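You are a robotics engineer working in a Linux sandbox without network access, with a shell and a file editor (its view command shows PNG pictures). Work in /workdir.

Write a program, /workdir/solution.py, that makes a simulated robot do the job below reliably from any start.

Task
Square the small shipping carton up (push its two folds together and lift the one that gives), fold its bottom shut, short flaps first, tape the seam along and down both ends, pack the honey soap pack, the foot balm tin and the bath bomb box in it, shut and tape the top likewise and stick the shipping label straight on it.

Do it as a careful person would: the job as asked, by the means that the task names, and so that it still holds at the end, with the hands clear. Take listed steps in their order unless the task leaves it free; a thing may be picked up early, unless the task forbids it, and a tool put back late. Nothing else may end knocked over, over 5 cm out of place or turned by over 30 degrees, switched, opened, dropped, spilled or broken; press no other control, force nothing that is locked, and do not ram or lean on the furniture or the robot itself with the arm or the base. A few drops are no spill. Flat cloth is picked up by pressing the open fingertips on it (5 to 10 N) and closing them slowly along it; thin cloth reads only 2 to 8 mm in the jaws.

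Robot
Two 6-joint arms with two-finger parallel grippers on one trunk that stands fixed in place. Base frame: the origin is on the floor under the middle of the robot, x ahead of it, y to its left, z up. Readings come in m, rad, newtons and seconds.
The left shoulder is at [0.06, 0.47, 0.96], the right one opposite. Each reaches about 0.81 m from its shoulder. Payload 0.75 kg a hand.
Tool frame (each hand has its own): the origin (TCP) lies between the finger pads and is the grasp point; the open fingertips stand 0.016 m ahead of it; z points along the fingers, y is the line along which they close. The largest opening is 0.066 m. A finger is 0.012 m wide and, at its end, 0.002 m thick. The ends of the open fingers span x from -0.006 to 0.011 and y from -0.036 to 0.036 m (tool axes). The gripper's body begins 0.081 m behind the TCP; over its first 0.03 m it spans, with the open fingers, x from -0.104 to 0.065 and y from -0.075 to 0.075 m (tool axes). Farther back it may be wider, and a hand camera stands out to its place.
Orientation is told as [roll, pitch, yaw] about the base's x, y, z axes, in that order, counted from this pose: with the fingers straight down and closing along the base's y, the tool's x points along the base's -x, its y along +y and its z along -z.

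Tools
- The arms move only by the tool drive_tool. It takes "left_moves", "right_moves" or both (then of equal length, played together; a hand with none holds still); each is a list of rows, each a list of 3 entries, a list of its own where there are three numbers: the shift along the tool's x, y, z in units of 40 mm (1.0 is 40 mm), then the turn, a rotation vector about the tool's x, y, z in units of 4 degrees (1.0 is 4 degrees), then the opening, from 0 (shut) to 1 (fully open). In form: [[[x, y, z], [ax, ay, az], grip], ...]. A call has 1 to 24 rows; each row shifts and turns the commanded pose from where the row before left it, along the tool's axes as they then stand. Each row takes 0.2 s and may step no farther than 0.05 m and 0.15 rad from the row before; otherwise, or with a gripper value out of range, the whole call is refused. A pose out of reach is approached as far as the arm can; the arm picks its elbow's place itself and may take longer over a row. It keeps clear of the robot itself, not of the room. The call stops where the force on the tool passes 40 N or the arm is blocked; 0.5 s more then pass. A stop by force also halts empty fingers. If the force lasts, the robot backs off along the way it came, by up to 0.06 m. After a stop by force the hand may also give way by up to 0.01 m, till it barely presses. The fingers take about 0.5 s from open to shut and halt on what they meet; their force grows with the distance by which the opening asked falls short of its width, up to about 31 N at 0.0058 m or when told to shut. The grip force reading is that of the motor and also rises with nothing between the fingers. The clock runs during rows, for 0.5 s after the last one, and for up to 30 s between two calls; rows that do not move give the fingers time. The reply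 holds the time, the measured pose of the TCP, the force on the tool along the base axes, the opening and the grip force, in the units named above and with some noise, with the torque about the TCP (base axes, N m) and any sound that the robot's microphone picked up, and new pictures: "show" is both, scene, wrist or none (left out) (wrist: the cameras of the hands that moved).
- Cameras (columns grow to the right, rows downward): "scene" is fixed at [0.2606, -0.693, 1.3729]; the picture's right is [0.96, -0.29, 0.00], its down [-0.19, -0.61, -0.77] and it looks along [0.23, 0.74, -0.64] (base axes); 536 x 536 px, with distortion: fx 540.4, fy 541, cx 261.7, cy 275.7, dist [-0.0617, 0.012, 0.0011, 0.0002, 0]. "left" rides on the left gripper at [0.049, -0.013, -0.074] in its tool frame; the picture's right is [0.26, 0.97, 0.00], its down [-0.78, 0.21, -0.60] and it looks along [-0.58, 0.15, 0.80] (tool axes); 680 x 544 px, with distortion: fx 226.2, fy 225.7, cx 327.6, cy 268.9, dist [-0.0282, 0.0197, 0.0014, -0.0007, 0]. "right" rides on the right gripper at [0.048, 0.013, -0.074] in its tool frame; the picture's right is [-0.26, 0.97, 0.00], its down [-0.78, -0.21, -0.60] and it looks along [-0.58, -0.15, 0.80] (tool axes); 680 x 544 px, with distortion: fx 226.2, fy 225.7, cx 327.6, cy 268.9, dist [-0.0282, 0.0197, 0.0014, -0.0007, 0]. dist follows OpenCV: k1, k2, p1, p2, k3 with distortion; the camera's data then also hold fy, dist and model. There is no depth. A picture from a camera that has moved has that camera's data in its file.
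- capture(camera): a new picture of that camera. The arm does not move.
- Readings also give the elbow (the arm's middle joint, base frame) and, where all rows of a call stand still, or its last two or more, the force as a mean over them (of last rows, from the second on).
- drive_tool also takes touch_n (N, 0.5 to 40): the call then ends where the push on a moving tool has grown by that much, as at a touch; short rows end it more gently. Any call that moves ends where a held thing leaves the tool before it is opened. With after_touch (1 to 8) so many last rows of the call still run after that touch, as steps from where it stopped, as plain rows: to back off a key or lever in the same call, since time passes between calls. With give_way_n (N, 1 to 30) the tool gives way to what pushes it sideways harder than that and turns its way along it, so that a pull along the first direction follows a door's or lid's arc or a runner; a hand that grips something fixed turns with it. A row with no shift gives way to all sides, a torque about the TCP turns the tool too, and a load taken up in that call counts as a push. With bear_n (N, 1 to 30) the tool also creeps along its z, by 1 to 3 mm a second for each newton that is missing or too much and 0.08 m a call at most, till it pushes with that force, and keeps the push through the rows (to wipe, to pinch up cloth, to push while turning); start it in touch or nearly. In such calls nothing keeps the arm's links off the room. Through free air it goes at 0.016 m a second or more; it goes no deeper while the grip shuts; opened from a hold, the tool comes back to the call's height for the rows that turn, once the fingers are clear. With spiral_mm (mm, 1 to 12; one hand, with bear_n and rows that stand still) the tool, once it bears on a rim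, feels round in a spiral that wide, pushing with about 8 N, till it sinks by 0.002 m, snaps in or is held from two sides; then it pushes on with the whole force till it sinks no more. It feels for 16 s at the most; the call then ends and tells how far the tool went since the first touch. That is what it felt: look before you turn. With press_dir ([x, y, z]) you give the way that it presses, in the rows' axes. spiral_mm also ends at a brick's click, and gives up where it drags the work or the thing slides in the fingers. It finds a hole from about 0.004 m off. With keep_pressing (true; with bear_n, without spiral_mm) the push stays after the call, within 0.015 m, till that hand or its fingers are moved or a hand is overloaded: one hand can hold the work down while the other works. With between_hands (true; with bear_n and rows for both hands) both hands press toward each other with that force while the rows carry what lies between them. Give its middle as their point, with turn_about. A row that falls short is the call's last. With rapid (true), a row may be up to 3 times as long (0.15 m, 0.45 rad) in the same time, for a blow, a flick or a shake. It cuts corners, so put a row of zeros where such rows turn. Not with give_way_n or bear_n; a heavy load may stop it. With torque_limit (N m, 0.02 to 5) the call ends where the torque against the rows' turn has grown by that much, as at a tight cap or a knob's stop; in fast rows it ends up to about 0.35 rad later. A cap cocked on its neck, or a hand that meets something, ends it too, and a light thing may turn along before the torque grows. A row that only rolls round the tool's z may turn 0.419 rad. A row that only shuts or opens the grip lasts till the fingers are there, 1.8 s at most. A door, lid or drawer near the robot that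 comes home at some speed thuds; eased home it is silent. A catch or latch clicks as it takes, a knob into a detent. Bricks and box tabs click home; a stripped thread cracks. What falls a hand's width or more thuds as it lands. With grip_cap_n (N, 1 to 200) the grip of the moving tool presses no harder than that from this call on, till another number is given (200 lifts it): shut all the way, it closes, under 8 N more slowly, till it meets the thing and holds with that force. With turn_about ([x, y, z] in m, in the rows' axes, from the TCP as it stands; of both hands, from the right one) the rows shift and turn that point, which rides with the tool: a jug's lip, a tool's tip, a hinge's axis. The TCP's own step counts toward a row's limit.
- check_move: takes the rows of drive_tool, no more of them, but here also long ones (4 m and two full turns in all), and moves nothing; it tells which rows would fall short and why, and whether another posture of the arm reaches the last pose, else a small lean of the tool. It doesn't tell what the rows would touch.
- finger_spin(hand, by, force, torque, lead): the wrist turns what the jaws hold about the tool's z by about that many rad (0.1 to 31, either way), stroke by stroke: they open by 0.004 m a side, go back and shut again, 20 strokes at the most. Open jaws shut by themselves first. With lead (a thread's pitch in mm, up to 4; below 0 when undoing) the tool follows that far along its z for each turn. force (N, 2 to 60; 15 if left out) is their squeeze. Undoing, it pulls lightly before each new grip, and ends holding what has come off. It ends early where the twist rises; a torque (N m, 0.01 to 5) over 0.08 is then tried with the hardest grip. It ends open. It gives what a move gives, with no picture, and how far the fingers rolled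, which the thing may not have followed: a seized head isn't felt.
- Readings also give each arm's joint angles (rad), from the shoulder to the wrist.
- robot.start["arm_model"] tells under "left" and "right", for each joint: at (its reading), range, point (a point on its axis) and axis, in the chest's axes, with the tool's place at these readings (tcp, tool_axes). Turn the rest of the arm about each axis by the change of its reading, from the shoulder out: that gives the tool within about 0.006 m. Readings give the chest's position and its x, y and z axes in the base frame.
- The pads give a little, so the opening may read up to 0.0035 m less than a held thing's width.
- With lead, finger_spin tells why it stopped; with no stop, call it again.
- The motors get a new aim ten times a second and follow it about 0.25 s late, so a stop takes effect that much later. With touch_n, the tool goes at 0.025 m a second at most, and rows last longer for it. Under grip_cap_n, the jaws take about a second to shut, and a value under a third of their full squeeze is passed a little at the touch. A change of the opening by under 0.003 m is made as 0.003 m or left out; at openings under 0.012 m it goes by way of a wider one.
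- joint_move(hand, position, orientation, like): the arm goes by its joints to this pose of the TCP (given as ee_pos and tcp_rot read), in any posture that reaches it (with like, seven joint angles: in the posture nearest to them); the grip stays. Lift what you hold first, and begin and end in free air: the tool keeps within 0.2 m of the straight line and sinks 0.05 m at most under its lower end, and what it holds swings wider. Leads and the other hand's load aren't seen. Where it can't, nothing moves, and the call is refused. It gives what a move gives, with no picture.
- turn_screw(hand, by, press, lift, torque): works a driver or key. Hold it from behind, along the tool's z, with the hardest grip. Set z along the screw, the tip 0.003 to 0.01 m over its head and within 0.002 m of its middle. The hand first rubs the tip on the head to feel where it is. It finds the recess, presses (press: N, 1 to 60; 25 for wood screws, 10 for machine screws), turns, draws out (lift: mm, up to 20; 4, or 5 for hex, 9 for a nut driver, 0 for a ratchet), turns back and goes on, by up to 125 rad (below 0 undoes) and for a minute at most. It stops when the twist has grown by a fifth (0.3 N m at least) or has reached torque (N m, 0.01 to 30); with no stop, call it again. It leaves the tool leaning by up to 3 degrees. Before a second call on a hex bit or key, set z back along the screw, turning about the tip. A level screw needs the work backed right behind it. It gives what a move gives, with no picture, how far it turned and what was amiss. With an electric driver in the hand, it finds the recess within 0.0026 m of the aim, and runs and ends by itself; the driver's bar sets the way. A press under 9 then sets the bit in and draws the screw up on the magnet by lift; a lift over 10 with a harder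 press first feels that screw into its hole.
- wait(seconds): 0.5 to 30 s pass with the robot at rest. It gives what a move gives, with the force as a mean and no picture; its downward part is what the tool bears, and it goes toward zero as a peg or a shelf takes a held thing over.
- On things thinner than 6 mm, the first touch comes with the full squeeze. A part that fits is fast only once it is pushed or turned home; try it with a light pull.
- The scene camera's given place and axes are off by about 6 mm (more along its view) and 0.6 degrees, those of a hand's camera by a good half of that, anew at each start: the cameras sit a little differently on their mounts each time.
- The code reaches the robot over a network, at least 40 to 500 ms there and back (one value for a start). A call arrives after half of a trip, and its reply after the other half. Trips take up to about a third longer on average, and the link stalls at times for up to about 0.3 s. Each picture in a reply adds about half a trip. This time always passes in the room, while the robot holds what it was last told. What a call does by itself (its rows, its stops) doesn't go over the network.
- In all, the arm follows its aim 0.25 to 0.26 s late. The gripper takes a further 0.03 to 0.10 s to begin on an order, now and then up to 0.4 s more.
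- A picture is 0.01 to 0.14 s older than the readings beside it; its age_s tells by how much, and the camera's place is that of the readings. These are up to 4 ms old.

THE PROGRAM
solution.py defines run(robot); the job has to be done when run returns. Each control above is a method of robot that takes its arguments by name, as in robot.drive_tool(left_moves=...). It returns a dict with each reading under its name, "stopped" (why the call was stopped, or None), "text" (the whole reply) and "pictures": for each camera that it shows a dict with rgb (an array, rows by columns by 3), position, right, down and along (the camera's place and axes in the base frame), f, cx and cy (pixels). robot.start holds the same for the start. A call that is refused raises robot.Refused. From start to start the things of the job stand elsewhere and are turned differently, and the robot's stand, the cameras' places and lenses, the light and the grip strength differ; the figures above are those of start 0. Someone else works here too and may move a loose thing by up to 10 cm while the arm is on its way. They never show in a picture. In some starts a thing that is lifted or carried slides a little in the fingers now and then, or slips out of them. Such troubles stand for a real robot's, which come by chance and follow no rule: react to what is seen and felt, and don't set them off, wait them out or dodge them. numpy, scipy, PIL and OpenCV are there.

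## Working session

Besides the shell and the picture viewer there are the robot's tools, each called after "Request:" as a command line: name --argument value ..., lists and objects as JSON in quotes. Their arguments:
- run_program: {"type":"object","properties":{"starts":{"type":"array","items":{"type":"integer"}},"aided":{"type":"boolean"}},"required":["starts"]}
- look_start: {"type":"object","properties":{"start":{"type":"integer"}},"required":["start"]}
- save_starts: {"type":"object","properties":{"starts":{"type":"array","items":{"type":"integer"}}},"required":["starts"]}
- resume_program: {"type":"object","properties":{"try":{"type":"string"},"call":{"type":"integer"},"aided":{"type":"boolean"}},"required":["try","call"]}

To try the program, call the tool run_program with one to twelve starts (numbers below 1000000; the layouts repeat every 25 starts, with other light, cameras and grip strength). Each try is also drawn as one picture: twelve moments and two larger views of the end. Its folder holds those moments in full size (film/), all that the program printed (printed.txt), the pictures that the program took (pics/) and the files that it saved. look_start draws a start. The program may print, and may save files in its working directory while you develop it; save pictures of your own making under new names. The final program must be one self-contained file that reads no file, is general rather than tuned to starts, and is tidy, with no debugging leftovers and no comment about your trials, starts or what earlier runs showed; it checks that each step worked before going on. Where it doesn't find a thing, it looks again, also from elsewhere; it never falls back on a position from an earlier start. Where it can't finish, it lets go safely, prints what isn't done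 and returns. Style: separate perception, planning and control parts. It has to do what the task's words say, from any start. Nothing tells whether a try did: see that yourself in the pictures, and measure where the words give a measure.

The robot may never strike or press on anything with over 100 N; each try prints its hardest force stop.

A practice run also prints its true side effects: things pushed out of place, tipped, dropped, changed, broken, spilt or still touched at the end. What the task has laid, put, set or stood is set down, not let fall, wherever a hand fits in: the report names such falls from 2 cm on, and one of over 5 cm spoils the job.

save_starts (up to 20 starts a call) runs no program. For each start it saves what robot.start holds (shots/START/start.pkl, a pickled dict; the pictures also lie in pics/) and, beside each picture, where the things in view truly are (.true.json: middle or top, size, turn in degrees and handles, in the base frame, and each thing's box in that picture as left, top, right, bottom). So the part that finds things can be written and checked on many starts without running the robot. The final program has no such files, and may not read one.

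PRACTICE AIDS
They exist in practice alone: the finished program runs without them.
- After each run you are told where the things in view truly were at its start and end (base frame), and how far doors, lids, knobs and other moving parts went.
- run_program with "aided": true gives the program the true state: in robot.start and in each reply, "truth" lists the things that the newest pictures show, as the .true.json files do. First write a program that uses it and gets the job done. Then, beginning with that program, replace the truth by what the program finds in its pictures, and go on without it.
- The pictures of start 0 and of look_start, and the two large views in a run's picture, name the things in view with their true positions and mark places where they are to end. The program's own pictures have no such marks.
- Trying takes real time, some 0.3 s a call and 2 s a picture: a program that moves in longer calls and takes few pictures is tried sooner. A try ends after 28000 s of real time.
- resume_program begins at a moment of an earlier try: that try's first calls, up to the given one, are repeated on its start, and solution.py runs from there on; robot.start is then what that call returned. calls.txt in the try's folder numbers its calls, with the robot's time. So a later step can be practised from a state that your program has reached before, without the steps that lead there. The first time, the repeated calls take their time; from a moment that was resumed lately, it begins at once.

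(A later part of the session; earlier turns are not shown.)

```bash
cd /workdir && cat src/c_see.py
```

```text
from b_things import *

# ======================================================================
# Perception: things and cameras fitted to outlines in the pictures
# ======================================================================

# Hue of each material as (log R/G, log G/B), counted from that of the table top.
HUES = {"table": (0.0, 0.0), "card": (0.34, 0.2), "yellow": (0.36, 0.88), "purple": (0.36, -0.53),
        "grey": (0.14, -0.09), "blue": (-0.27, -0.5), "tape": (0.62, 0.6), "floor": (0.24, 0.0),
        "green": (-0.2, 0.11)}
MATERIALS = [*HUES, "white"]

# How far a thing may be from where it is expected: shift (m), turn and a carton's angles (rad).
ON_TABLE = np.array([0.1, 0.1, 0.0003, 0.1 * DEG, 0.1 * DEG, 40 * DEG])
IN_JAWS = np.array([0.003, 0.001, 0.003, 0.05 * DEG, 5 * DEG, 0.05 * DEG])
PIXEL_NOISE = 2.0
SURE = 0.6
CERTAIN = 0.75


def sample(image, pixels):
    """A mask or a picture of bytes, read between its pixels on a scale from 0 to 1."""
    image = image * np.uint8(255) if image.dtype == bool else image
    return cv2.remap(image, pixels[..., 0].astype(np.float32), pixels[..., 1].astype(np.float32),
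                     cv2.INTER_LINEAR, borderMode=cv2.BORDER_REPLICATE) / 255


def disc(radius):
    return cv2.getStructuringElement(cv2.MORPH_ELLIPSE, (2 * radius + 1, 2 * radius + 1))


def opened(mask, radius):
    return cv2.morphologyEx(mask.astype(np.uint8), cv2.MORPH_OPEN, disc(radius)) > 0


def hidden_by(blocks, eye, points, reach=0.97):
    """Whether any of the blocks stands in this share of the way from an eye to each of the points."""
    inverse = np.linalg.inv((blocks[:, (4, 2, 1)] - blocks[:, :1]) / 2)
    start = np.einsum("bi,bij->bj", eye - blocks.mean(1), inverse)
    run = np.einsum("pi,bij->pbj", points - eye, inverse) + 1e-12
    enters, leaves = np.sort([(-1 - start) / run, (1 - start) / run], 0)
    enters, leaves = enters.max(2), leaves.min(2)
    return ((enters < np.minimum(leaves, reach)) & (enters > 0)).any(1)


class View:
    """A picture with its camera and the material of each pixel; q are the joint readings of its arm."""

    def __init__(self, camera, picture, q=None, table_hue=None):
        self.camera, self.q = camera, q
        u, _, v = np.linalg.svd(np.array([picture["right"], picture["down"], picture["along"]]).T)
        self.position, self.R = self.told = np.array(picture["position"], float), u @ v
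        self.focal = np.array([picture["f"], picture.get("fy", picture["f"])])
        self.middle = np.array([picture["cx"], picture["cy"]])
        self.lens = np.array(picture.get("dist", np.zeros(5)), float)
        logs = np.log(cv2.GaussianBlur(np.asarray(picture["rgb"], np.float32), (0, 0), 0.8) + 4)
        hue, light = logs[..., :2] - logs[..., 1:], logs.mean(2)
        green = (hue[..., 0] < -0.01) & (hue[..., 1] > hue[..., 0] + 0.16) & (light > np.log(55))
        plain = green.sum() > 500
        self.table_hue = np.median(hue[green], 0) if table_hue is None and plain else table_hue
        self.grey = np.round(np.exp(light) - 4).astype(np.uint8)
        hue = hue - (0 if self.table_hue is None else self.table_hue)
        light = light - (np.median(light[green]) if plain else np.log(120))
        nearest = np.argmin([2 * (hue[..., 0] - a) ** 2 + (hue[..., 1] - b) ** 2 for a, b in HUES.values()], 0)
        pale = np.isin(nearest, [MATERIALS.index("grey"), MATERIALS.index("floor")])
        self.dark = (light < -0.55) & (pale | (light < -1.2))
        self.material = np.where(pale & (light > 0.05), MATERIALS.index("white"), nearest).astype(np.uint8)
        self.hue = np.clip(np.round(100 * hue), -127, 127).astype(np.int8)
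        self.bodies, self.known = {}, {}

    def mask(self, *colours):
        return np.any([self.material == MATERIALS.index(colour) for colour in colours], 0) & ~self.dark

    def body(self, colours):
        """How much each pixel belongs to a thing of these colours."""
        if colours not in self.bodies:
            mask = self.mask(*colours).astype(np.uint8)
            if "white" in colours:
                mask = cv2.morphologyEx(mask, cv2.MORPH_CLOSE, disc(3))
            elif len(colours) == 1:
                full = np.array(HUES[colours[0]])
                mask |= cv2.dilate(mask, disc(3)) & (self.hue @ full > 45 * full @ full)
            self.bodies[colours] = cv2.GaussianBlur(255 * mask, (0, 0), 0.8)
        return self.bodies[colours]

    def project(self, points):
        local = (points - self.position) @ self.R
        depth = np.maximum(local[..., 2], 0.01)
        x, y = local[..., 0] / depth, local[..., 1] / depth
        k1, k2, p1, p2, k3 = self.lens
        r2 = np.minimum(x * x + y * y, 4.0)
        gain = 1 + r2 * (k1 + r2 * (k2 + r2 * k3))
        bent = np.stack([x * gain + 2 * p1 * x * y + p2 * (r2 + 2 * x * x),
                         y * gain + 2 * p2 * x * y + p1 * (r2 + 2 * y * y)], -1)
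        return bent * self.focal + self.middle

    def on_level(self, pixel, height):
        flat = cv2.undistortPoints(((pixel - self.middle) / self.focal).reshape(1, 1, 2), np.eye(3), self.lens)
        ray = self.R @ np.append(flat, 1)
        return self.position + ray * (height - self.position[2]) / min(ray[2], -1e-3)

    def inside(self, pixels, margin=3):
        return ((pixels > margin) & (pixels < np.array(self.dark.shape[::-1]) - 1 - margin)).all(-1)

    def shadow_of(self, blocks):
        """The pixels that blocks cover."""
        cover = np.zeros(self.dark.shape, np.uint8)
        steps = np.linspace(0, 1, 4)[:, None, None, None]
        points = (blocks[:, BLOCK_EDGES[:, 0]] * (1 - steps) + blocks[:, BLOCK_EDGES[:, 1]] * steps).swapaxes(0, 1)
        ahead = (points - self.position) @ self.R[:, 2] > 0.01
        for pixels, front in zip(np.round(np.clip(self.project(points), -2000, 2000) * 16).astype(np.int32), ahead):
            if front.sum() > 2:
                cv2.fillConvexPoly(cover, cv2.convexHull(pixels[front]), 1, shift=4)
        return cover > 0


class Outline:
    """Points on the outline of a thing in one view, but for those that other known things hide."""

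    def __init__(self, view, thing, blocks, spacing=0.008):
        self.view, self.colours = view, thing.colours
        first, last = blocks[:, BLOCK_EDGES[:, 0]], blocks[:, BLOCK_EDGES[:, 1]]
        counts = (np.linalg.norm(last - first, axis=-1) / spacing).astype(int)
        planes = np.cross(first - view.position, last - view.position)
        sides = np.einsum("bej,bcj->bec", planes, blocks - view.position)
        which, edge = np.nonzero(((sides.min(2) > -1e-10) | (sides.max(2) < 1e-10)) & (counts > 0))
        n = counts[which, edge]
        self.share = ((np.arange(n.sum()) - np.repeat(n.cumsum() - n, n) + 0.5) / np.repeat(n, n))[:, None]
        self.which, self.ends = np.repeat(which, n), BLOCK_EDGES[np.repeat(edge, n)]
        points = self.points(blocks)
        self.pixels = view.project(points)
        along = view.project(points + 0.002 * np.repeat((last - first)[which, edge], n, 0)) - self.pixels
        away = np.repeat((-planes * np.sign(sides.sum(2))[..., None])[which, edge], n, 0)
        outward = view.project(points + 0.001 * away / (np.linalg.norm(away, axis=1, keepdims=True) + 1e-12))
        self.normal = along[:, ::-1] * (1, -1) / (np.linalg.norm(along, axis=1, keepdims=True) + 1e-12)
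        self.normal *= np.sign(((outward - self.pixels) * self.normal).sum(1))[:, None]
        others = np.concatenate([NOTHING] + [space for name, space in view.known.items() if name != thing.name])
        self.keep(view.inside(self.pixels) & ((points - view.position) @ view.R[:, 2] > 0.02)
                  & ~hidden_by(others, view.position, points)
                  & ~hidden_by(thing.p + thing.cover @ thing.R.T, view.position, points, 1.0))
        if len(self.pixels):
            self.keep(sample(view.shadow_of(blocks), self.beside([2.0, 4.5])).max(1) < 0.5)

    def points(self, blocks):
        first, last = (blocks[..., self.which, end, :] for end in self.ends.T)
        return first * (1 - self.share) + last * self.share

    def beside(self, offsets):
        return self.pixels[:, None] + np.asarray(offsets)[:, None] * self.normal[:, None]

    def keep(self, chosen):
        for name in ("share", "which", "ends", "pixels", "normal"):
            setattr(self, name, getattr(self, name)[chosen])

    def match(self, reach):
        """Move the points to the nearest edge of a body of the thing's colours, and drop those without one."""
        if not len(self.pixels):
            return
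        offsets = np.arange(-reach - 4, reach + 5)
        pixels = self.beside(offsets)
        blind = np.maximum(sample(self.view.dark, pixels) * (self.colours != LABEL.colours), ~self.view.inside(pixels, 1))
        windows = np.lib.stride_tricks.sliding_window_view(sample(self.view.body(self.colours), pixels), 9, 1)
        contrast = windows @ np.array([0, 1, 1, 0.5, 0, -0.5, -1, -1, 0]) / 2.5
        contrast *= np.lib.stride_tricks.sliding_window_view(blind, 9, 1)[..., 6:].min(2) < 0.5
        index = np.arange(len(pixels))
        best = (contrast * (1 - 0.5 * np.abs(offsets[4:-4]) / (reach + 1))).argmax(1)
        self.pixels = self.pixels + (offsets[4:-4][best] + windows[index, best][:, 2:7].sum(1) - 2.5)[:, None] * self.normal
        self.keep(contrast[index, best] > 0.55)

    def miss(self, points):
        return ((self.view.project(points) - self.pixels) * self.normal).sum(-1)


class Rig:
    """How the joints, shoulders and cameras truly stand against what the robot tells of them."""

    JOINTS = np.array([1.5, 0.4, 0.4, 3.0, 2.0, 3.0]) * DEG
    BASE = np.array([0.006, 0.006, 0.004, 0.4 * DEG, 0.4 * DEG, 0.01 * DEG])
    MOUNT = np.array([0.004] * 3 + [0.35 * DEG] * 3)
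    SPREAD = np.concatenate([JOINTS, BASE, MOUNT, JOINTS, BASE, MOUNT, 2 * MOUNT])

    def __init__(self):
        self.errors = np.zeros(len(self.SPREAD))

    def linkage(self, hand):
        return Linkage(hand, self.errors[18 * HANDS.index(hand):][:12])

    def place(self, view):
        """Put the view's camera where it truly was, and note how each error shifts and turns it."""
        position, R = view.told
        view.shifts, view.turns = np.zeros((2, len(self.errors), 3))
        k = 36
        if view.camera in HANDS:
            k = 18 * HANDS.index(view.camera) + 12
            read = Linkage(view.camera).forward(view.q)
            points, lines, true_p, true_R = self.linkage(view.camera).chain(view.q)
            position, R = true_p + true_R @ read.R.T @ (position - read.p), true_R @ read.R.T @ R
            view.shifts[k - 12:k - 6], view.turns[k - 12:k - 6] = np.cross(lines, position - points), lines
            view.shifts[k - 6:k - 3] = view.turns[k - 3:k] = np.eye(3)
            view.shifts[k - 3:k] = np.cross(np.eye(3), position - points[0])
        view.position, view.R = position + R @ self.errors[k:k + 3], R @ turn(self.errors[k + 3:k + 6])
        view.shifts[k:k + 3] = view.turns[k + 3:k + 6] = R.T
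        return view


def refine(things, spreads, views, reaches, rig=None):
    """Things moved onto their outlines; with a rig, that is corrected along with them."""
    starts = np.cumsum([0] + [len(spread) for spread in spreads])
    firmness = np.concatenate(list(spreads) + ([rig.SPREAD] if rig else [])) ** -2.0
    total = np.concatenate([np.zeros(starts[-1])] + ([rig.errors] if rig else []))
    for reach in reaches:
        slopes, misses = [np.zeros((0, len(total)))], [np.zeros(0)]
        for thing, first, last in zip(things, starts, starts[1:]):
            blocks = thing.blocks()
            changes = np.array([thing.moved(step).blocks() - blocks for step in 1e-4 * np.eye(last - first)]) / 1e-4
            for view in views:
                outline = Outline(view, thing, blocks)
                outline.match(reach)
                points = outline.points(blocks)
                misses.append(outline.miss(points))
                rise = (outline.miss(points + 1e-4 * np.eye(3)[:, None]) - misses[-1]).T / 1e-4
                slopes.append(np.zeros((len(points), len(total))))
                slopes[-1][:, first:last] = (outline.points(changes) * rise).sum(2).T
                if rig:
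                    slopes[-1][:, starts[-1]:] = -rise @ view.shifts.T - np.cross(points - view.position, rise) @ view.turns.T
        slopes, misses, step = np.concatenate(slopes), np.concatenate(misses), np.zeros(len(total))
        noise = max(PIXEL_NOISE, reach / 2)
        for _ in range(5):
            weighted = slopes.T / (1 + ((misses + slopes @ step) / (0.3 * reach)) ** 2) / noise ** 2
            step = -np.linalg.solve(weighted @ slopes + np.diag(firmness), weighted @ misses + firmness * total)
        total += step
        things = [thing.moved(step[first:last]) for thing, first, last in zip(things, starts, starts[1:])]
        if rig:
            rig.errors = total[starts[-1]:].copy()
            for view in views:
                rig.place(view)
    return things


def agreement(thing, views, doubt=5):
    """The share of the thing's visible outline that the pictures bear out, with so many points counted against it."""
    blocks, found, wanted = thing.blocks(), 0, 0
    for view in views:
        outline = Outline(view, thing, blocks)
        if len(outline.pixels):
            if thing.colours != LABEL.colours:
                outline.keep(sample(view.dark, outline.beside([-3.0, 0.0, 3.0])).max(1) < 0.5)
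            wanted += len(outline.pixels)
            outline.match(3)
            found += (np.abs(outline.miss(outline.points(blocks))) < 2.5).sum()
    return found / (wanted + doubt)


def sightings(thing, views):
    """Places over the table where a patch of the thing's colours has about the thing's size."""
    places = []
    for view in views:
        _, _, stats, centres = cv2.connectedComponentsWithStats(opened(view.body(thing.colours) > 127, 2).astype(np.uint8))
        for area, centre in zip(stats[1:, 4], centres[1:]):
            place = view.on_level(centre, thing.blocks()[..., 2].mean())
            if area > 60 and 0.15 < place[0] < 0.85 and abs(place[1]) < 0.8:
                ratio = area / max(1, view.shadow_of(thing.centred(place).blocks()).sum())
                if 0.3 < ratio < 2.5:
                    places.append((abs(np.log(ratio)), place))
    distinct = []
    for _, place in sorted(places, key=lambda one: one[0] - sum(np.linalg.norm(one[1] - p) < 0.03 for _, p in places)):
        if all(np.linalg.norm(place - other) > 0.03 for other in distinct):
            distinct.append(place)
    return distinct[:6]


def overlap(thing, views):
    """How much of the thing falls on its colours in the pictures."""
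    blocks = thing.blocks()
    points = (0.75 * blocks + 0.25 * blocks.mean(1, keepdims=True)).reshape(1, -1, 3)
    return sum(sample(view.body(thing.colours), pixels)[view.inside(pixels)].sum()
               for view in views for pixels in [view.project(points)])


def best_fit(guesses, spread, views):
    """The guess that fits the pictures best, refined, and its agreement with them."""
    guesses = sorted(guesses, key=lambda guess: -overlap(guess, views))[:8]
    rough = [refine([guess], [spread], views, (24, 14, 8))[0] for guess in guesses]
    if not rough:
        return None, 0.0
    if len(rough) > 1:
        rough.sort(key=lambda thing: -agreement(thing, views, 60))
    thing = refine(rough[:1], [spread], views, (10, 6, 4, 3))[0]
    return thing, agreement(thing, views)


def guesses_for(thing, views):
    """The thing, resting as it does, at each of its sightings and turned every way."""
    if thing.colours == GUN.colours:
        roll, handle = (best_fit(guesses_for(part.at(part.p + (TABLE + 0.026) * Z), views), ON_TABLE, views)[0]
                        for part in (ROLL, BARE_HANDLE))
        by_roll = [thing.at(roll.p - R @ ROLL_IN_GUN, R) for a in range(0, 360, 10) for R in [about_z(a * DEG) @ thing.R] if roll]
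        by_handle = [thing.at(handle.p - R @ HANDLE.mean(0), R) for a in (0, 180) if handle
                     for R in [about_z((azimuth_of(handle.R[:, 0]) - azimuth_of(thing.R[:, 0]) + a) * DEG) @ thing.R]]
        return [guess.resting() for guess in by_handle + sorted(by_roll, key=lambda guess: -overlap(guess, views))[:6]]
    middle = thing.blocks().mean((0, 1)) - thing.middle
    return [thing.centred(place - Q @ middle, Q @ thing.R) for place in sightings(thing, views)
            for Q in [about_z(a * DEG) for a in range(-thing.symmetry // 2, thing.symmetry // 2 or 1, 15)]]


def spread_of(thing):
    """How far a thing may be from where it is expected. A flap that is shut or bears the carton stays as it is."""
    if not isinstance(thing, Carton):
        return ON_TABLE
    flaps = np.where(thing.angles[1:] > 80, 1.0, [10.0] * 4 + [2.0] * 4) if thing.R[2, 2] > 0.9 else np.ones(8)
    return np.concatenate([ON_TABLE, np.append(1.5 if thing.angles[1:].max() > 80 else 10.0, flaps) * DEG])


def search(thing, views):
    """The thing wherever on the table the pictures show it, or None."""
    found, share = best_fit(guesses_for(thing, views), spread_of(thing), views)
    return found if share > SURE else None


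def locate(guesses, views):
    """A thing in the state that fits the pictures best, at its expected place or else elsewhere; or None."""
    found, share = max((best_fit([guess], spread_of(guess), views) for guess in guesses), key=lambda fit: fit[1])
    if share > CERTAIN:
        return found
    found, share = max([(found, share)] + [best_fit(guesses_for(guess, views), spread_of(guess), views) for guess in guesses],
                       key=lambda fit: fit[1])
    return found if share > SURE else None


def confirm(thing, views):
    """The thing corrected by pictures from close by, or None if it is no longer there."""
    found = refine([thing], [spread_of(thing) / 25], views, (14, 9, 5, 3))[0]
    return found if agreement(found, views) > SURE and np.linalg.norm(found.middle - thing.middle) < 0.012 else None


def short_flap_angle(carton, side, views):
    """The angle at which a folded short flap's edge shows as a step from its lit face to the dim inside."""
    hinge, along, _ = carton.hinge(side)
    angles = np.arange(30, 116, 2)
    outward, face = np.array([carton.flap_axes(side, a) for a in angles]).swapaxes(0, 1)[:, :, None]
    edge = hinge + np.linspace(-0.055, 0.055, 12)[:, None] * along + FLAP * outward + CARD / 2 * face
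    contrast = np.zeros(len(angles))
    for view in views:
        pixels = view.project(edge)
        normal = (view.project(edge + 0.002 * along) - pixels)[..., ::-1] * (1, -1)
        normal *= 2 * np.sign((normal * (view.project(edge + 0.002 * outward) - pixels)).sum(-1, keepdims=True))
        inner, outer = pixels - normal, pixels + normal
        seen = (view.inside(pixels) & (sample(view.body(carton.colours), inner) > 0.5)
                & (sample(view.dark & (view.material != MATERIALS.index("card")), outer) < 0.5))
        step = np.log((sample(view.grey, inner) + 0.015) / (sample(view.grey, outer) + 0.015))
        contrast += (np.clip(step, -0.1, 0.3) * seen).mean(1)
    return angles[contrast.argmax()] if contrast.max() > 0.35 else carton.flap(side)


def gun_in_view(gun, hand, views):
    """The gun in the tool axes of the hand that holds it, as the pictures show it to have swung between the jaws."""
    hanging = Thing(gun.name, gun.colours, gun.blocks())
    hanging.step_axes = hand.R
    guesses = [hanging.at(hand.p, hand.R @ about_y(a * DEG)) for a in range(-28, 29, 7)]
    found = max((refine([guess], [IN_JAWS], views, (14, 10, 7, 5, 3))[0] for guess in guesses),
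                key=lambda one: agreement(one, views))
    if agreement(found, views) < 0.25:
        raise Failed("the tape gun does not hang from the hand as it should")
    return gun.carried(ORIGIN, found).carried(hand, ORIGIN)


def shows_inside(carton, good, views):
    """Whether a hand's camera sees the colours of one of the goods within the carton."""
    return any((view.mask(*good.colours) & view.shadow_of(carton.inside()[None])).sum() > 80
               for view in views if view.camera in HANDS and view.position[2] > carton.top)


def bare_share(carton, points, normal, views):
    """The share of these points on a face of the carton that are seen, but nowhere seen to bear tape."""
    seen, taped = np.zeros((2, len(points)), bool)
    for view in views:
        pixels, rays = view.project(points), view.position - points
        others = np.concatenate([space for name, space in view.known.items() if name != carton.name])
        open_to_view = (view.inside(pixels) & (rays @ view.R[:, 2] < 0) & (rays @ normal > 0.3 * np.linalg.norm(rays, axis=1))
                        & ~hidden_by(others, view.position, points) & (sample(view.dark, pixels[None])[0] < 0.5))
        seen |= open_to_view
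        taped |= open_to_view & (sample(view.mask("tape"), pixels[None])[0] > 0.5)
    return (seen & ~taped).mean()


def untaped(carton, views):
    """The greatest share that is seen to be bare, of the seam's two lips and of the tape's place on each end wall."""
    seam, end = carton.R[:, 0], LENGTH / 2 + CARD
    top = [seam_point(carton, along, across) for along in np.linspace(-0.1, 0.1, 21) for across in (-0.006, 0.006)]
    walls = [([seam_point(carton, side * end, 0, -down) for down in np.linspace(0.012, 0.032, 6)], side * seam) for side in (1, -1)]
    return max(bare_share(carton, np.array(points), normal, views) for points, normal in [(top, Z)] + walls)


def seen_on_table(views, cells, colour):
    """For each view and each place of the table's plane, whether it is seen in that colour."""
    seen = []
    for view in views:
        pixels = view.project(cells)
        ahead = view.inside(pixels) & ((cells - view.position) @ view.R[:, 2] > 0.05)
        seen.append(ahead & (sample(view.mask(colour), pixels) > 0.9))
    return np.array(seen)


def largest_patch(mask):
    _, labels, stats, _ = cv2.connectedComponentsWithStats(opened(mask, 1).astype(np.uint8))
    if len(stats) < 2:
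        raise Failed("the table is not in sight")
    return labels == 1 + stats[1:, 4].argmax()


def map_table(views, carton):
    """The table's outline as half planes, and the leaflet that stands at its back. The flat carton may part it in two."""
    cells = np.stack(np.meshgrid(np.arange(0.1, 1.0, 0.01), np.arange(-1.0, 0.8, 0.01), [TABLE]), -1)[:, :, 0]
    table = seen_on_table(views, cells, "table")
    outward = np.array([((view.position[0] > cells[..., 0]) | (cells[..., 0] > 0.38))
                        & ((view.position[1] < cells[..., 1]) | (cells[..., 1] < 0.2)) for view in views])
    top = (table & outward).any(0) & (table.sum(0) > 1)
    top = opened(top, 1) & largest_patch(top | (np.linalg.norm(cells - carton.middle, axis=-1) < 0.22))
    edges = ConvexHull(cells[top][:, :2]).equations
    within = (cells[..., :2] @ edges[:, :2].T + edges[:, 2]).max(-1) < 0
    hidden = cells[largest_patch(within & (seen_on_table(views, cells, "white").sum(0) > 2 + 3 * table.sum(0)))]
    foot = hidden[hidden[:, 0] < hidden[:, 0].min() + 0.08]
    guess = LEAFLET.at([foot[:, 0].mean() + 0.03, foot[:, 1].mean(), TABLE])
    return edges, refine([guess], [ON_TABLE / (2, 2, 1, 1, 1, 4)], views, (24, 14, 8, 5))[0]


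class World:
    """What is known of the cameras and arms, the table, and the things on it."""

    def __init__(self):
        self.rig, self.hues = Rig(), {}
        self.edges = self.leaflet = None
        self.things = {}

    def view(self, arms, camera, picture, q):
        view = View(camera, picture, q, self.hues.get(camera))
        self.hues[camera] = view.table_hue
        view.known = {thing.name: thing.blocks() for thing in self.things.values() if thing} | {"arms": arms}
        return self.rig.place(view)

    def survey(self, views):
        """Correct the rig by the things in sight and find them all; the names of those that are not found."""
        kinds = [Carton().lying(np.zeros(3), -90), SOAP.resting(), BOMB.resting(), LABEL.resting(LABEL_LEVEL)]
        marks = [search(kind, [view for view in views if view.camera == "scene"]) or search(kind, views) for kind in kinds]
        marks = [mark for mark in marks if mark]
        marks = refine(marks, [spread_of(mark) for mark in marks], views, (30, 24, 18, 12, 8, 5, 3, 3), self.rig)
        self.things = {mark.name: mark for mark in marks if agreement(mark, views) > SURE}
        for kind in kinds + [TIN.resting(), GUN.resting()]:
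            self.things[kind.name] = self.things.get(kind.name) or search(kind, views)
        missing = [name for name, thing in self.things.items() if thing is None]
        if not missing:
            self.edges, self.leaflet = map_table(views, self.carton)
            self.things["carton"] = self.carton.lying(self.carton.middle, wrap(self.carton.azimuth + 90, 180) - 90)
            self.take_label(self.things[LABEL.name])
        return missing

    def take_label(self, label):
        self.things[LABEL.name] = label = label.at(label.p, about_z(wrap(azimuth_of(label.R[:, 0]), 180) * DEG))
        self.things[FEEDER.name] = FEEDER.at(label.p, label.R)

    @property
    def carton(self):
        return self.things["carton"]

    def margin(self, points):
        """How far points lie within the table's edges, at the least."""
        return -(points.reshape(-1, 3)[:, :2] @ self.edges[:, :2].T + self.edges[:, 2]).max()
```

```bash
cd /workdir && cat src/d_ways.py
```

```text
from c_see import *

# ======================================================================
# Planning: the ways of the hands for each piece of work
#
# A way is a list of poses that begins in free air. Where a piece of work
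# can be done in several ways, they come in the order of preference.
# ======================================================================

PINCH_OPENING = 0.036
FRICTION_RADIUS = 0.15
GUN_HANG = 51.2 * DEG
GUN_GRIP = np.array([-0.195, 0.032, -0.007])
GUN_END = np.array([-0.258, 0.032, 0.0])
ROLLER_IN_HAND = np.array([0.164, 0.032, 0.119])
ROLLER_RADIUS = 0.012
GUN_HANDLE = 0.02
TURNING_AXIS = -0.028
LABEL_ASIDE = 0.032
LABEL_DROOP = 13 * DEG
LABEL_HANG = 33
CREASE_FORCE = (6.0, 6.0, 4.5, 4.5)


def ramp(value, *points):
    """Piecewise linear through (value, result) points."""
    return np.interp(value, *zip(*points))


def steps(first, last, size):
    return np.linspace(first, last, 1 + max(1, int(np.ceil(abs(last - first) / size))))


def carry(thing, goal, lift, flip=np.zeros(3)):
    """A thing's places as it is lifted, turned by flip about its own axes, and set down at the goal."""
    yaw = azimuth_of((goal.R @ (thing.R @ turn(flip)).T)[:, 0]) * DEG
    shift = goal.middle - thing.middle
    size = max(np.linalg.norm(shift) / 0.06, abs(yaw) / 0.3, np.linalg.norm(flip) / 0.3, 1)
    aloft = [thing.centred(thing.middle + f * shift, about_z(f * yaw) @ thing.R @ turn(f * flip)) for f in steps(0, 1, 1 / size)]
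    return [thing] + [place.resting(TABLE + lift) for place in aloft[:-1] + [goal]] + [goal]


def holding(grip, places):
    """The poses of a hand that keeps its grip on a thing through its places."""
    return [grip.carried(places[0], place) for place in places]


def bracing(pose, way):
    """The poses of a hand that stays where it is and takes up the level pushes of the other hand's way."""
    return [pose.but(push=pose.push - other.push * (1, 1, 0)) for other in way]


def watch_ways(hand, point):
    """Where a hand's camera has a point in the part of its picture that the fingers leave free."""
    toward = azimuth_of(point - SHOULDER[hand])
    for distance, elevation, swerve in itertools.product((0.22, 0.3, 0.38), (58, 45, 72, 30), (0, 25, -25)):
        yield [Pose(point, aim(toward + SIDE[hand] * swerve, elevation), OPEN).back(distance)]


def twins(good):
    """The good with its axes turned in each way that leaves its shape as it is."""
    return [good.at(good.p, good.R @ about_z(a * DEG)) for a in range(0, 360, good.symmetry or 30)]


def grip_on(good, tilt):
    """A grip across the top of one of the goods, along its y, with the wrist tilted toward its x."""
    R = good.R @ axes(-np.sin(tilt * DEG) * X - np.cos(tilt * DEG) * Z, X)
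    return tip_at(good.p + (good.shape[..., 2].max() - 0.015) * good.R[:, 2], R, np.ptp(good.shape[..., 1]) + 0.004)


def transfer_way(grip, places):
    """Come from above, take a thing through its places, and leave upward."""
    way = holding(grip, places)
    return [grip.but(0.06 * Z, OPEN), grip.but(width=OPEN)] + way[1:] + [way[-2].but(0.02 * Z)]


def slots(carton, good, arrangement):
    """Places for one of the goods in the carton, out of the short flaps' sweep, and the grips that fit in there.

    The hand leans toward the carton's middle, both across and along the seam.
    """
    end, side = arrangement
    for along, across in {SOAP.name: ((-0.03, -0.027), (-0.03, 0.027)), TIN.name: ((0.03, -0.033 * side),),
                          BOMB.name: ((0.028, 0.033 * side),)}[good.name]:
        R = carton.R @ about_y((-8 if end * along > 0 else 4) * DEG) @ about_z(-np.sign(across) * 90 * DEG)
        goal = good.centred(carton.middle + carton.R @ (end * along, across, 0), R).resting(TABLE + 2 * CARD + 0.006)
        yield goal, grip_on(goal, 20)


def drag_ways(places, pin):
    """Slide the flat carton under the shut fingertips, pressed on a point that is counted from its middle."""
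    points = [np.append((place.middle + place.R @ pin)[:2], TABLE + 2 * CARD + 0.002) for place in places]
    for yaw in (0, 90, -90, 180):
        way = [tip_at(point, aim(yaw, 90), 0.0) for point in points]
        yield [way[0].but(0.05 * Z)] + way + [way[-1].but(0.05 * Z)]


def trailing_places(carton, pin, yaw):
    """The flat carton's places as it swings round behind a point that is dragged sideways."""
    pivot = carton.middle - carton.R @ pin * FRICTION_RADIUS ** 2 / (pin @ pin)
    return [carton.carried(Pose(pivot, np.eye(3)), Pose(pivot, about_z(a * DEG))) for a in steps(0, yaw, 6)]


def stop_pose(carton, elevation):
    """The left fingertips on the table, against the lying carton's near fold."""
    c, s = np.cos(elevation * DEG), np.sin(elevation * DEG)
    point = carton.p - (LENGTH / 2 + CARD * np.sin(carton.fold * DEG) + 0.011 * s) * carton.R[:, 0]
    return tip_at(np.append(point[:2], TABLE + 0.006 * c), aim(carton.azimuth, elevation), OPEN, -4 * Z)


def stop_way(carton):
    outside = stop_pose(carton, 70 if carton.fold < 45 else 45).but(-0.005 * carton.R[:, 0], push=(0, 0, 0))
    return [outside.but(0.035 * Z), outside]


def stop_leaving_way(carton):
    """The stop at the upright near wall, and its way out from under that wall before it leans over."""
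    stop, seam = stop_pose(carton.bent(0, 90), 45), carton.R[:, 0]
    return [stop, stop.but(-0.015 * seam + 0.03 * Z, push=(0, 0, 0)), stop.but(-0.12 * seam + 0.16 * Z, push=(0, 0, 0))]


def far_fold(carton, fold):
    """Where the far and the left wall of the lying carton meet when it is opened to an angle."""
    return carton.p + carton.R @ (LENGTH / 2 * X + WIDTH * heading(fold))


def opening_way(carton, most=0.0):
    """Push the far fold toward the near one and lift it, so that the creases give and it stays a little open.

    The fingertips' leading corners meet the fold between its two layers, where the push has most leverage.
    """
    seam, R = carton.R[:, 0], aim(carton.azimuth + 180, 58)

    def pose(fold, force):
        return tip_at(far_fold(carton, fold) + 0.0035 * seam - 0.004 * Z, R, OPEN, -force * seam)

    outside, leaving = pose(2, 0).but(0.012 * seam), pose(22, 0).but(0.025 * seam)
    return ([outside.but(0.035 * Z), outside.but(-0.001 * Z), outside, pose(2, 2)]
            + [pose(a, most * ramp(a, (20, 1), (60, 0.62))) for a in (2, 5, 10, 20, 30, 45, 60)]
            + [pose(45, 7), pose(30, 4), pose(24, 2), leaving])


def straddle_pose(carton, fold, push=(0, 0)):
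    """The right hand astride the far fold, one finger on the far wall and one on the left wall."""
    seam = carton.R[:, 0]
    place = far_fold(carton, fold) - ramp(fold, (70, 0.03), (92, 0.022), (135, 0.002)) * seam + 0.007 * Z
    return Pose(place, aim(carton.azimuth + 180, 70, 90), OPEN, -push[0] * seam - push[1] * Z)


def bending_ways(carton):
    """The three parts of opening the carton wide: half way, to square, and beyond so that it comes back square."""
    seam, start = carton.R[:, 0], min(carton.fold, 85)
    beside = straddle_pose(carton, start).but(0.02 * seam + 0.003 * Z)
    half = [beside.but(0.04 * Z), beside] + [straddle_pose(carton, a, (4, 0)) for a in steps(start, max(start, 50), 10)]
    square = [straddle_pose(carton, a, (5, ramp(a, (80, 0), (92, 10)))) for a in steps(max(start, 50), 92, 10)]
    beyond = [straddle_pose(carton, a, (ramp(a, (92, 5), (105, 1), (135, 4)), ramp(a, (100, 20), (115, 8), (137, 13))))
              for a in steps(92, 137, 8)]
    back = [straddle_pose(carton, a).but(0.004 * Z) for a in (135, 120, 105)]
    return half, square, beyond + back + [back[-1].but(0.05 * Z)]


def pinch_ways(carton, side, places=(0.0,), tilts=(0, 20, -20, 35, -35)):
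    """Onto a flap's free edge, at a place along its hinge."""
    hinge, along, _ = carton.hinge(side)
    outward, _ = carton.flap_axes(side, carton.flap(side))
    for tilt, place, facing in itertools.product(np.array(tilts) * DEG, places, (1, -1)):
        R = axes(np.sin(tilt) * along - np.cos(tilt) * outward, facing * along)
        grip = Pose(hinge + 0.06 * outward + place * along, R, PINCH_OPENING)
        yield [grip.but(0.04 * outward - 0.025 * np.sin(tilt) * along), grip]


def lugging_way(pinch, places):
    """Pinch a flap and take the carton through its places by it."""
    return pinch[:1] + holding(pinch[1], places) + [pinch[0].carried(places[0], places[-1])]


def shaping_ways(shapes, side):
    """Pinch a flap and keep hold of it while the carton goes through these shapes."""
    for ways in zip(*(pinch_ways(shape, side) for shape in shapes)):
        yield ways[0][:1] + [way[1] for way in ways] + ways[-1][:1]


def corner_ways(places, hand, elevations, height, force):
    """The open fingertips astride an upright corner, so that two hands hold the shut carton along its diagonal."""
    side = SIDE[hand]
    point = side * ((LENGTH / 2 + CARD) * X - (WIDTH / 2 + CARD) * Y + OPEN / 2 * heading(125)) + height * Z

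    def pose(place, elevation, facing, gap=0.0):
        ahead, tips = side * place.R @ heading(145), facing * place.R @ heading(55)
        down = np.tan(elevation * DEG) * (tips * tips[2] - Z)
        return tip_at(place.middle + place.R @ point - (gap + 0.008 * np.sin(np.arctan(np.linalg.norm(down)))) * ahead,
                      axes(ahead + down, cross(tips, ahead + down)), OPEN, (gap == 0) * force * side * place.R @ heading(162))

    for how in itertools.product(elevations, (1, -1)):
        first, last = ([pose(place, *how, 0.04).but(0.04 * Z), pose(place, *how, 0.008)] for place in (places[0], places[-1]))
        yield first + [pose(place, *how) for place in places] + last[::-1]


def turning_places(carton, sense):
    """The carton's places as it is lifted off its open flaps, turned over about its diagonal and set down."""
    axis = Pose(carton.middle + TURNING_AXIS * Z, np.eye(3))
    places = [carton.carried(axis, Pose(np.append(axis.p[:2], TABLE + 0.18), turn(sense * a * carton.R @ heading(145))))
              for a in steps(0, np.pi, 0.3)]
    return [carton] + places + [places[-1].resting(TABLE + 0.002)]


def finger_on_flap(carton, side, angle, radius, elevation, lean, facing):
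    """A fingertip just over a flap's outer face. The hand comes from outside and leans along the hinge."""
    hinge, along, out = carton.hinge(side)
    outward, face = carton.flap_axes(side, angle)
    ahead = -np.cos(elevation * DEG) * out - np.sin(elevation * DEG) * Z
    R = axes(np.cos(lean * DEG) * ahead - np.sin(lean * DEG) * along, facing * along)
    return tip_at(hinge + radius * outward + 0.003 * face, R), R[:, 1] * np.sign(-R[:, 1] @ out)


def creasing_push(carton, side, angle):
    """The push that folds a flap on to an angle."""
    return -ramp(angle - carton.flap(side), (0, 0), (15, CREASE_FORCE[side])) * carton.flap_axes(side, angle)[1]


def hook_way(carton, side):
    """Bend a short flap far into the carton, so that it stays level. The outer finger's pad does not slide on the card
    and so keeps the carton square. The hand leans to the right, for which its tips keep to the left."""
    facing, way = 1 if side == NEAR else -1, []
    for a in steps(min(carton.flap(side), 80) - 12, 162, 15):
        pose, inward = finger_on_flap(carton, side, a, ramp(a, (30, 0.062), (90, 0.052), (162, 0.049)),
                                      ramp(a, (0, 70), (45, 75), (90, 85), (135, 88), (160, 98)), 32 * facing, facing)
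        way.append(pose.but(0.015 * inward + 0.048 * carton.across, 0.03, creasing_push(carton, side, a)))
    return [way[0].back(0.03)] + way


def fork_pose(carton, side, place, width, *finger):
    pose, inward = finger_on_flap(carton, side, *finger)
    return pose.but(place * carton.R[:, 0] - width / 2 * inward, width)


def fork_ways(carton, side, place):
    """Fold a long flap down with the upper finger; the lower one ends against the wall."""
    out = carton.wall(side)[2]
    for lean, facing in itertools.product((0, 20, -20, 35, -35), (1, -1)):
        way = [fork_pose(carton, side, place, ramp(a, (-30, 0.03), (20, OPEN)), a, ramp(a, (20, 0.062), (50, 0.049), (90, 0.047)),
                         ramp(a, (-45, 25), (0, 40), (20, 50)), lean, facing).but(push=creasing_push(carton, side, a))
               for a in steps(min(carton.flap(side), 60) - 15, 90, 13)]
        yield [way[0].but(0.01 * out + 0.02 * Z)] + way + [way[-1].but(-0.003 * out)]


def steady_ways(carton):
    """Hold the shut carton by its left top edge, clear of the tape."""
    out = carton.wall(LEFT)[2]
    for lean, place, facing in itertools.product((0, 20, 35), (0.04, 0.0), (1, -1)):
        pose = fork_pose(carton, LEFT, place, 0.045, 90, 0.032, 48, lean, facing)
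        yield [pose.but(0.02 * out + 0.04 * Z), pose.but(0.01 * out + 0.02 * Z), pose]


def hold_ways(carton):
    """Close both long flaps with one finger on each, near the end where the tape arrives last."""
    seam = carton.R[:, 0]
    for lean, facing in itertools.product((0.0, 0.15, 0.3), (-1, 1)):
        way = [tip_at(seam_point(carton, -0.07, 0, 0.064 * np.cos(a * DEG)),
                      axes(ramp(a, (50, lean + 0.3), (80, lean)) * seam - Z, facing * seam),
                      min(OPEN, 2 * (0.079 - 0.064 * np.sin(a * DEG)))) for a in steps(45, 90, 10)]
        yield [way[0].back(0.04)] + way


def gun_ways(gun):
    """Onto the lying gun's handle from above, and up until the gun hangs free."""
    for swerve in (0, 6, -6, 12, -12):
        grip = Pose(gun.p + gun.R @ GUN_GRIP, axes(-Z, gun.R @ heading(swerve)), 0.046)
        yield [grip.but(0.07 * Z), grip, grip.but(0.26 * Z)]


def on_handle_end(gun, ahead, tilt, facing):
    """The jaws on the end of the gun's handle, where it can swing right through between them."""
    fingers = np.sin(tilt * DEG) * unit(ahead * (1, 1, 0)) - np.cos(tilt * DEG) * Z
    return Pose(gun.p + gun.R @ GUN_END, axes(fingers, facing * cross(gun.R[:, 1], fingers)), 0.046)


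def salvaging_ways(gun, facing):
    """Onto the end of the fallen gun's handle, and up until the gun dangles."""
    for tilt in (0, 20, -20, 35, -35):
        grip, upright = (on_handle_end(gun, gun.R[:, 0], a, facing) for a in (tilt, 0))
        grip = grip.but((TABLE + 0.023 - grip.p[2]) * Z)
        yield [grip.back(0.07), grip, upright.but(0.29 * Z)]


def dangling_gun(facing):
    """The gun in tool axes, as it hangs by the end of its handle."""
    R = np.stack([Z, facing * Y, -facing * X], 1)
    return GUN.at(-R @ GUN_END, R)


def laying_down_way(home, facing):
    """Swing the dangling gun's nose forward, stand it on the table, and lower the handle round it."""
    arc = [on_handle_end(home.at(home.p, home.R @ about_y(a * DEG)).resting(), home.R[:, 0], ramp(a, (20, 0), (75, 50)), facing)
           for a in steps(75, 0, 11)]
    return [arc[-1].but(0.29 * Z), arc[0].but(0.03 * Z)] + arc + [arc[-1].but(0.1 * Z)]


def gun_in_hand():
    """The tape gun in tool axes, as it hangs from a hand that took it from above."""
    nose = np.array([np.sin(GUN_HANG), 0, np.cos(GUN_HANG)])
    return GUN_FROM_AHEAD.at(ROLLER_IN_HAND, np.stack([nose, -Y, cross(nose, -Y)], 1))


def tape_ways(carton, gun):
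    """The legs of a taping stroke for a gun given in tool axes: up the far wall, along the top, down the near wall.

    Each leg is the way up to where the roller is just off the card, and the way over which it rolls.
    """
    seam, end = carton.R[:, 0], LENGTH / 2 + CARD + ROLLER_RADIUS

    def roller(along, up, lean, push=(0, 0)):
        c, s = np.cos(lean * DEG), np.sin(lean * DEG)
        nose, roll = s * seam - c * Z, c * seam + s * Z
        R = np.stack([nose, roll, cross(nose, roll)], 1) @ gun.R.T
        return Pose(seam_point(carton, along, 0, up) - R @ gun.p, R, 0.0, push[0] * seam + push[1] * Z)

    far = ([roller(end + 0.015, 0.06, -5).but(-0.03 * carton.across), roller(end + 0.022, -0.02, -8), roller(end + 0.012, -0.063, -10)],
           [roller(end, up, -10, (-force, 0)) for up, force in ((-0.063, 6.5), (-0.012, 6.5), (-0.003, 4))])
    top = ([roller(end + 0.003, 0.022, -8), roller(0.1, 0.024, -6), roller(0.1, 0.017, -5)],
           [roller(along, ROLLER_RADIUS, lean, (0, -8)) for along, lean in ((0.1, -5), (0.055, 0), (-0.005, 8), (-0.055, 10), (-0.104, 10))])
    near = ([roller(-0.104, 0.022, 35), roller(-end - 0.012, 0.02, 50), roller(-end - 0.012, -0.006, 57)],
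            [roller(-end, up, 57, (6.5, 0)) for up in (-0.006, -0.065)])
    return far, top, near, ([roller(-0.15, -0.065, 40), roller(-0.18, -0.03, 25), roller(-0.19, 0.04, 10)], [])


def peeling_ways(label):
    """Onto the label's free end, and up and over the feeder so that it peels off."""
    ahead = label.R[:, 0]
    for swerve, elevation, roll in itertools.product((0, -20, -35, 20), (20, 30), (-90, 90)):
        R = aim(azimuth_of(ahead), elevation, roll)
        grip = Pose(label.p - 0.055 * ahead + 0.005 * Z, R @ about_y(swerve * DEG * np.sign(R[2, 1])), 0.024)
        yield ([grip.but(-0.035 * ahead + 0.04 * Z), grip.but(-0.03 * ahead + 0.012 * Z), grip]
               + [grip.but(x * ahead + z * Z) for x, z in ((0.002, 0.015), (0.012, 0.04), (0.025, 0.07), (0.025, 0.1), (0, 0.15))])


def label_in_hand(label, grip):
    """The peeled label in tool axes: it stands out from between the pads, and droops."""
    R = label.R @ about_y(np.arccos(abs(grip.R[2, 1])) + LABEL_DROOP)
    return label.at(grip.p + 0.055 * R[:, 0], R).carried(grip, ORIGIN)


def label_place(carton):
    """The label as it is to lie on the carton: along the seam, on the left flap."""
    return LABEL.at(seam_point(carton, 0, LABEL_ASIDE), carton.R)


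def laying_way(carton, label):
    """Touch down with the far end of a label given in tool axes, lower the held end round it, and draw the fingers out."""
    seam, end = carton.R[:, 0], label_place(carton).p + 0.057 * carton.R[:, 0]
    R = carton.R @ about_y(LABEL_HANG * DEG) @ label.R.T
    arc = [Pose(end + 0.111 * (np.sin(a * DEG) * Z - np.cos(a * DEG) * seam) + 0.002 * Z, R, 0.0) for a in steps(LABEL_HANG, 6, 9)]
    loose = arc[-1].but(0.004 * Z, 0.012)
    return [arc[0].but(0.04 * Z)] + arc + [loose, loose.but(-0.04 * seam + 0.006 * Z), loose.but(-0.05 * seam + 0.07 * Z)]


def dabbing_ways(carton, places):
    """The shut fingertips over places along the label, and down on each."""
    label = label_place(carton)
    for elevation, swerve, roll in itertools.product((60, 48), (20, 0, 40), (0, 180, 90, -90)):
        R = aim(carton.azimuth + 90 + swerve, elevation, roll)
        spots = [tip_at(label.p + label.R @ (along, across, 0.003), R, 0.0) for along, across in places]
        yield [spots[0].but(0.05 * Z)] + [spot.but(lift * Z) for spot in spots for lift in (0.014, 0.0, 0.014)]
```

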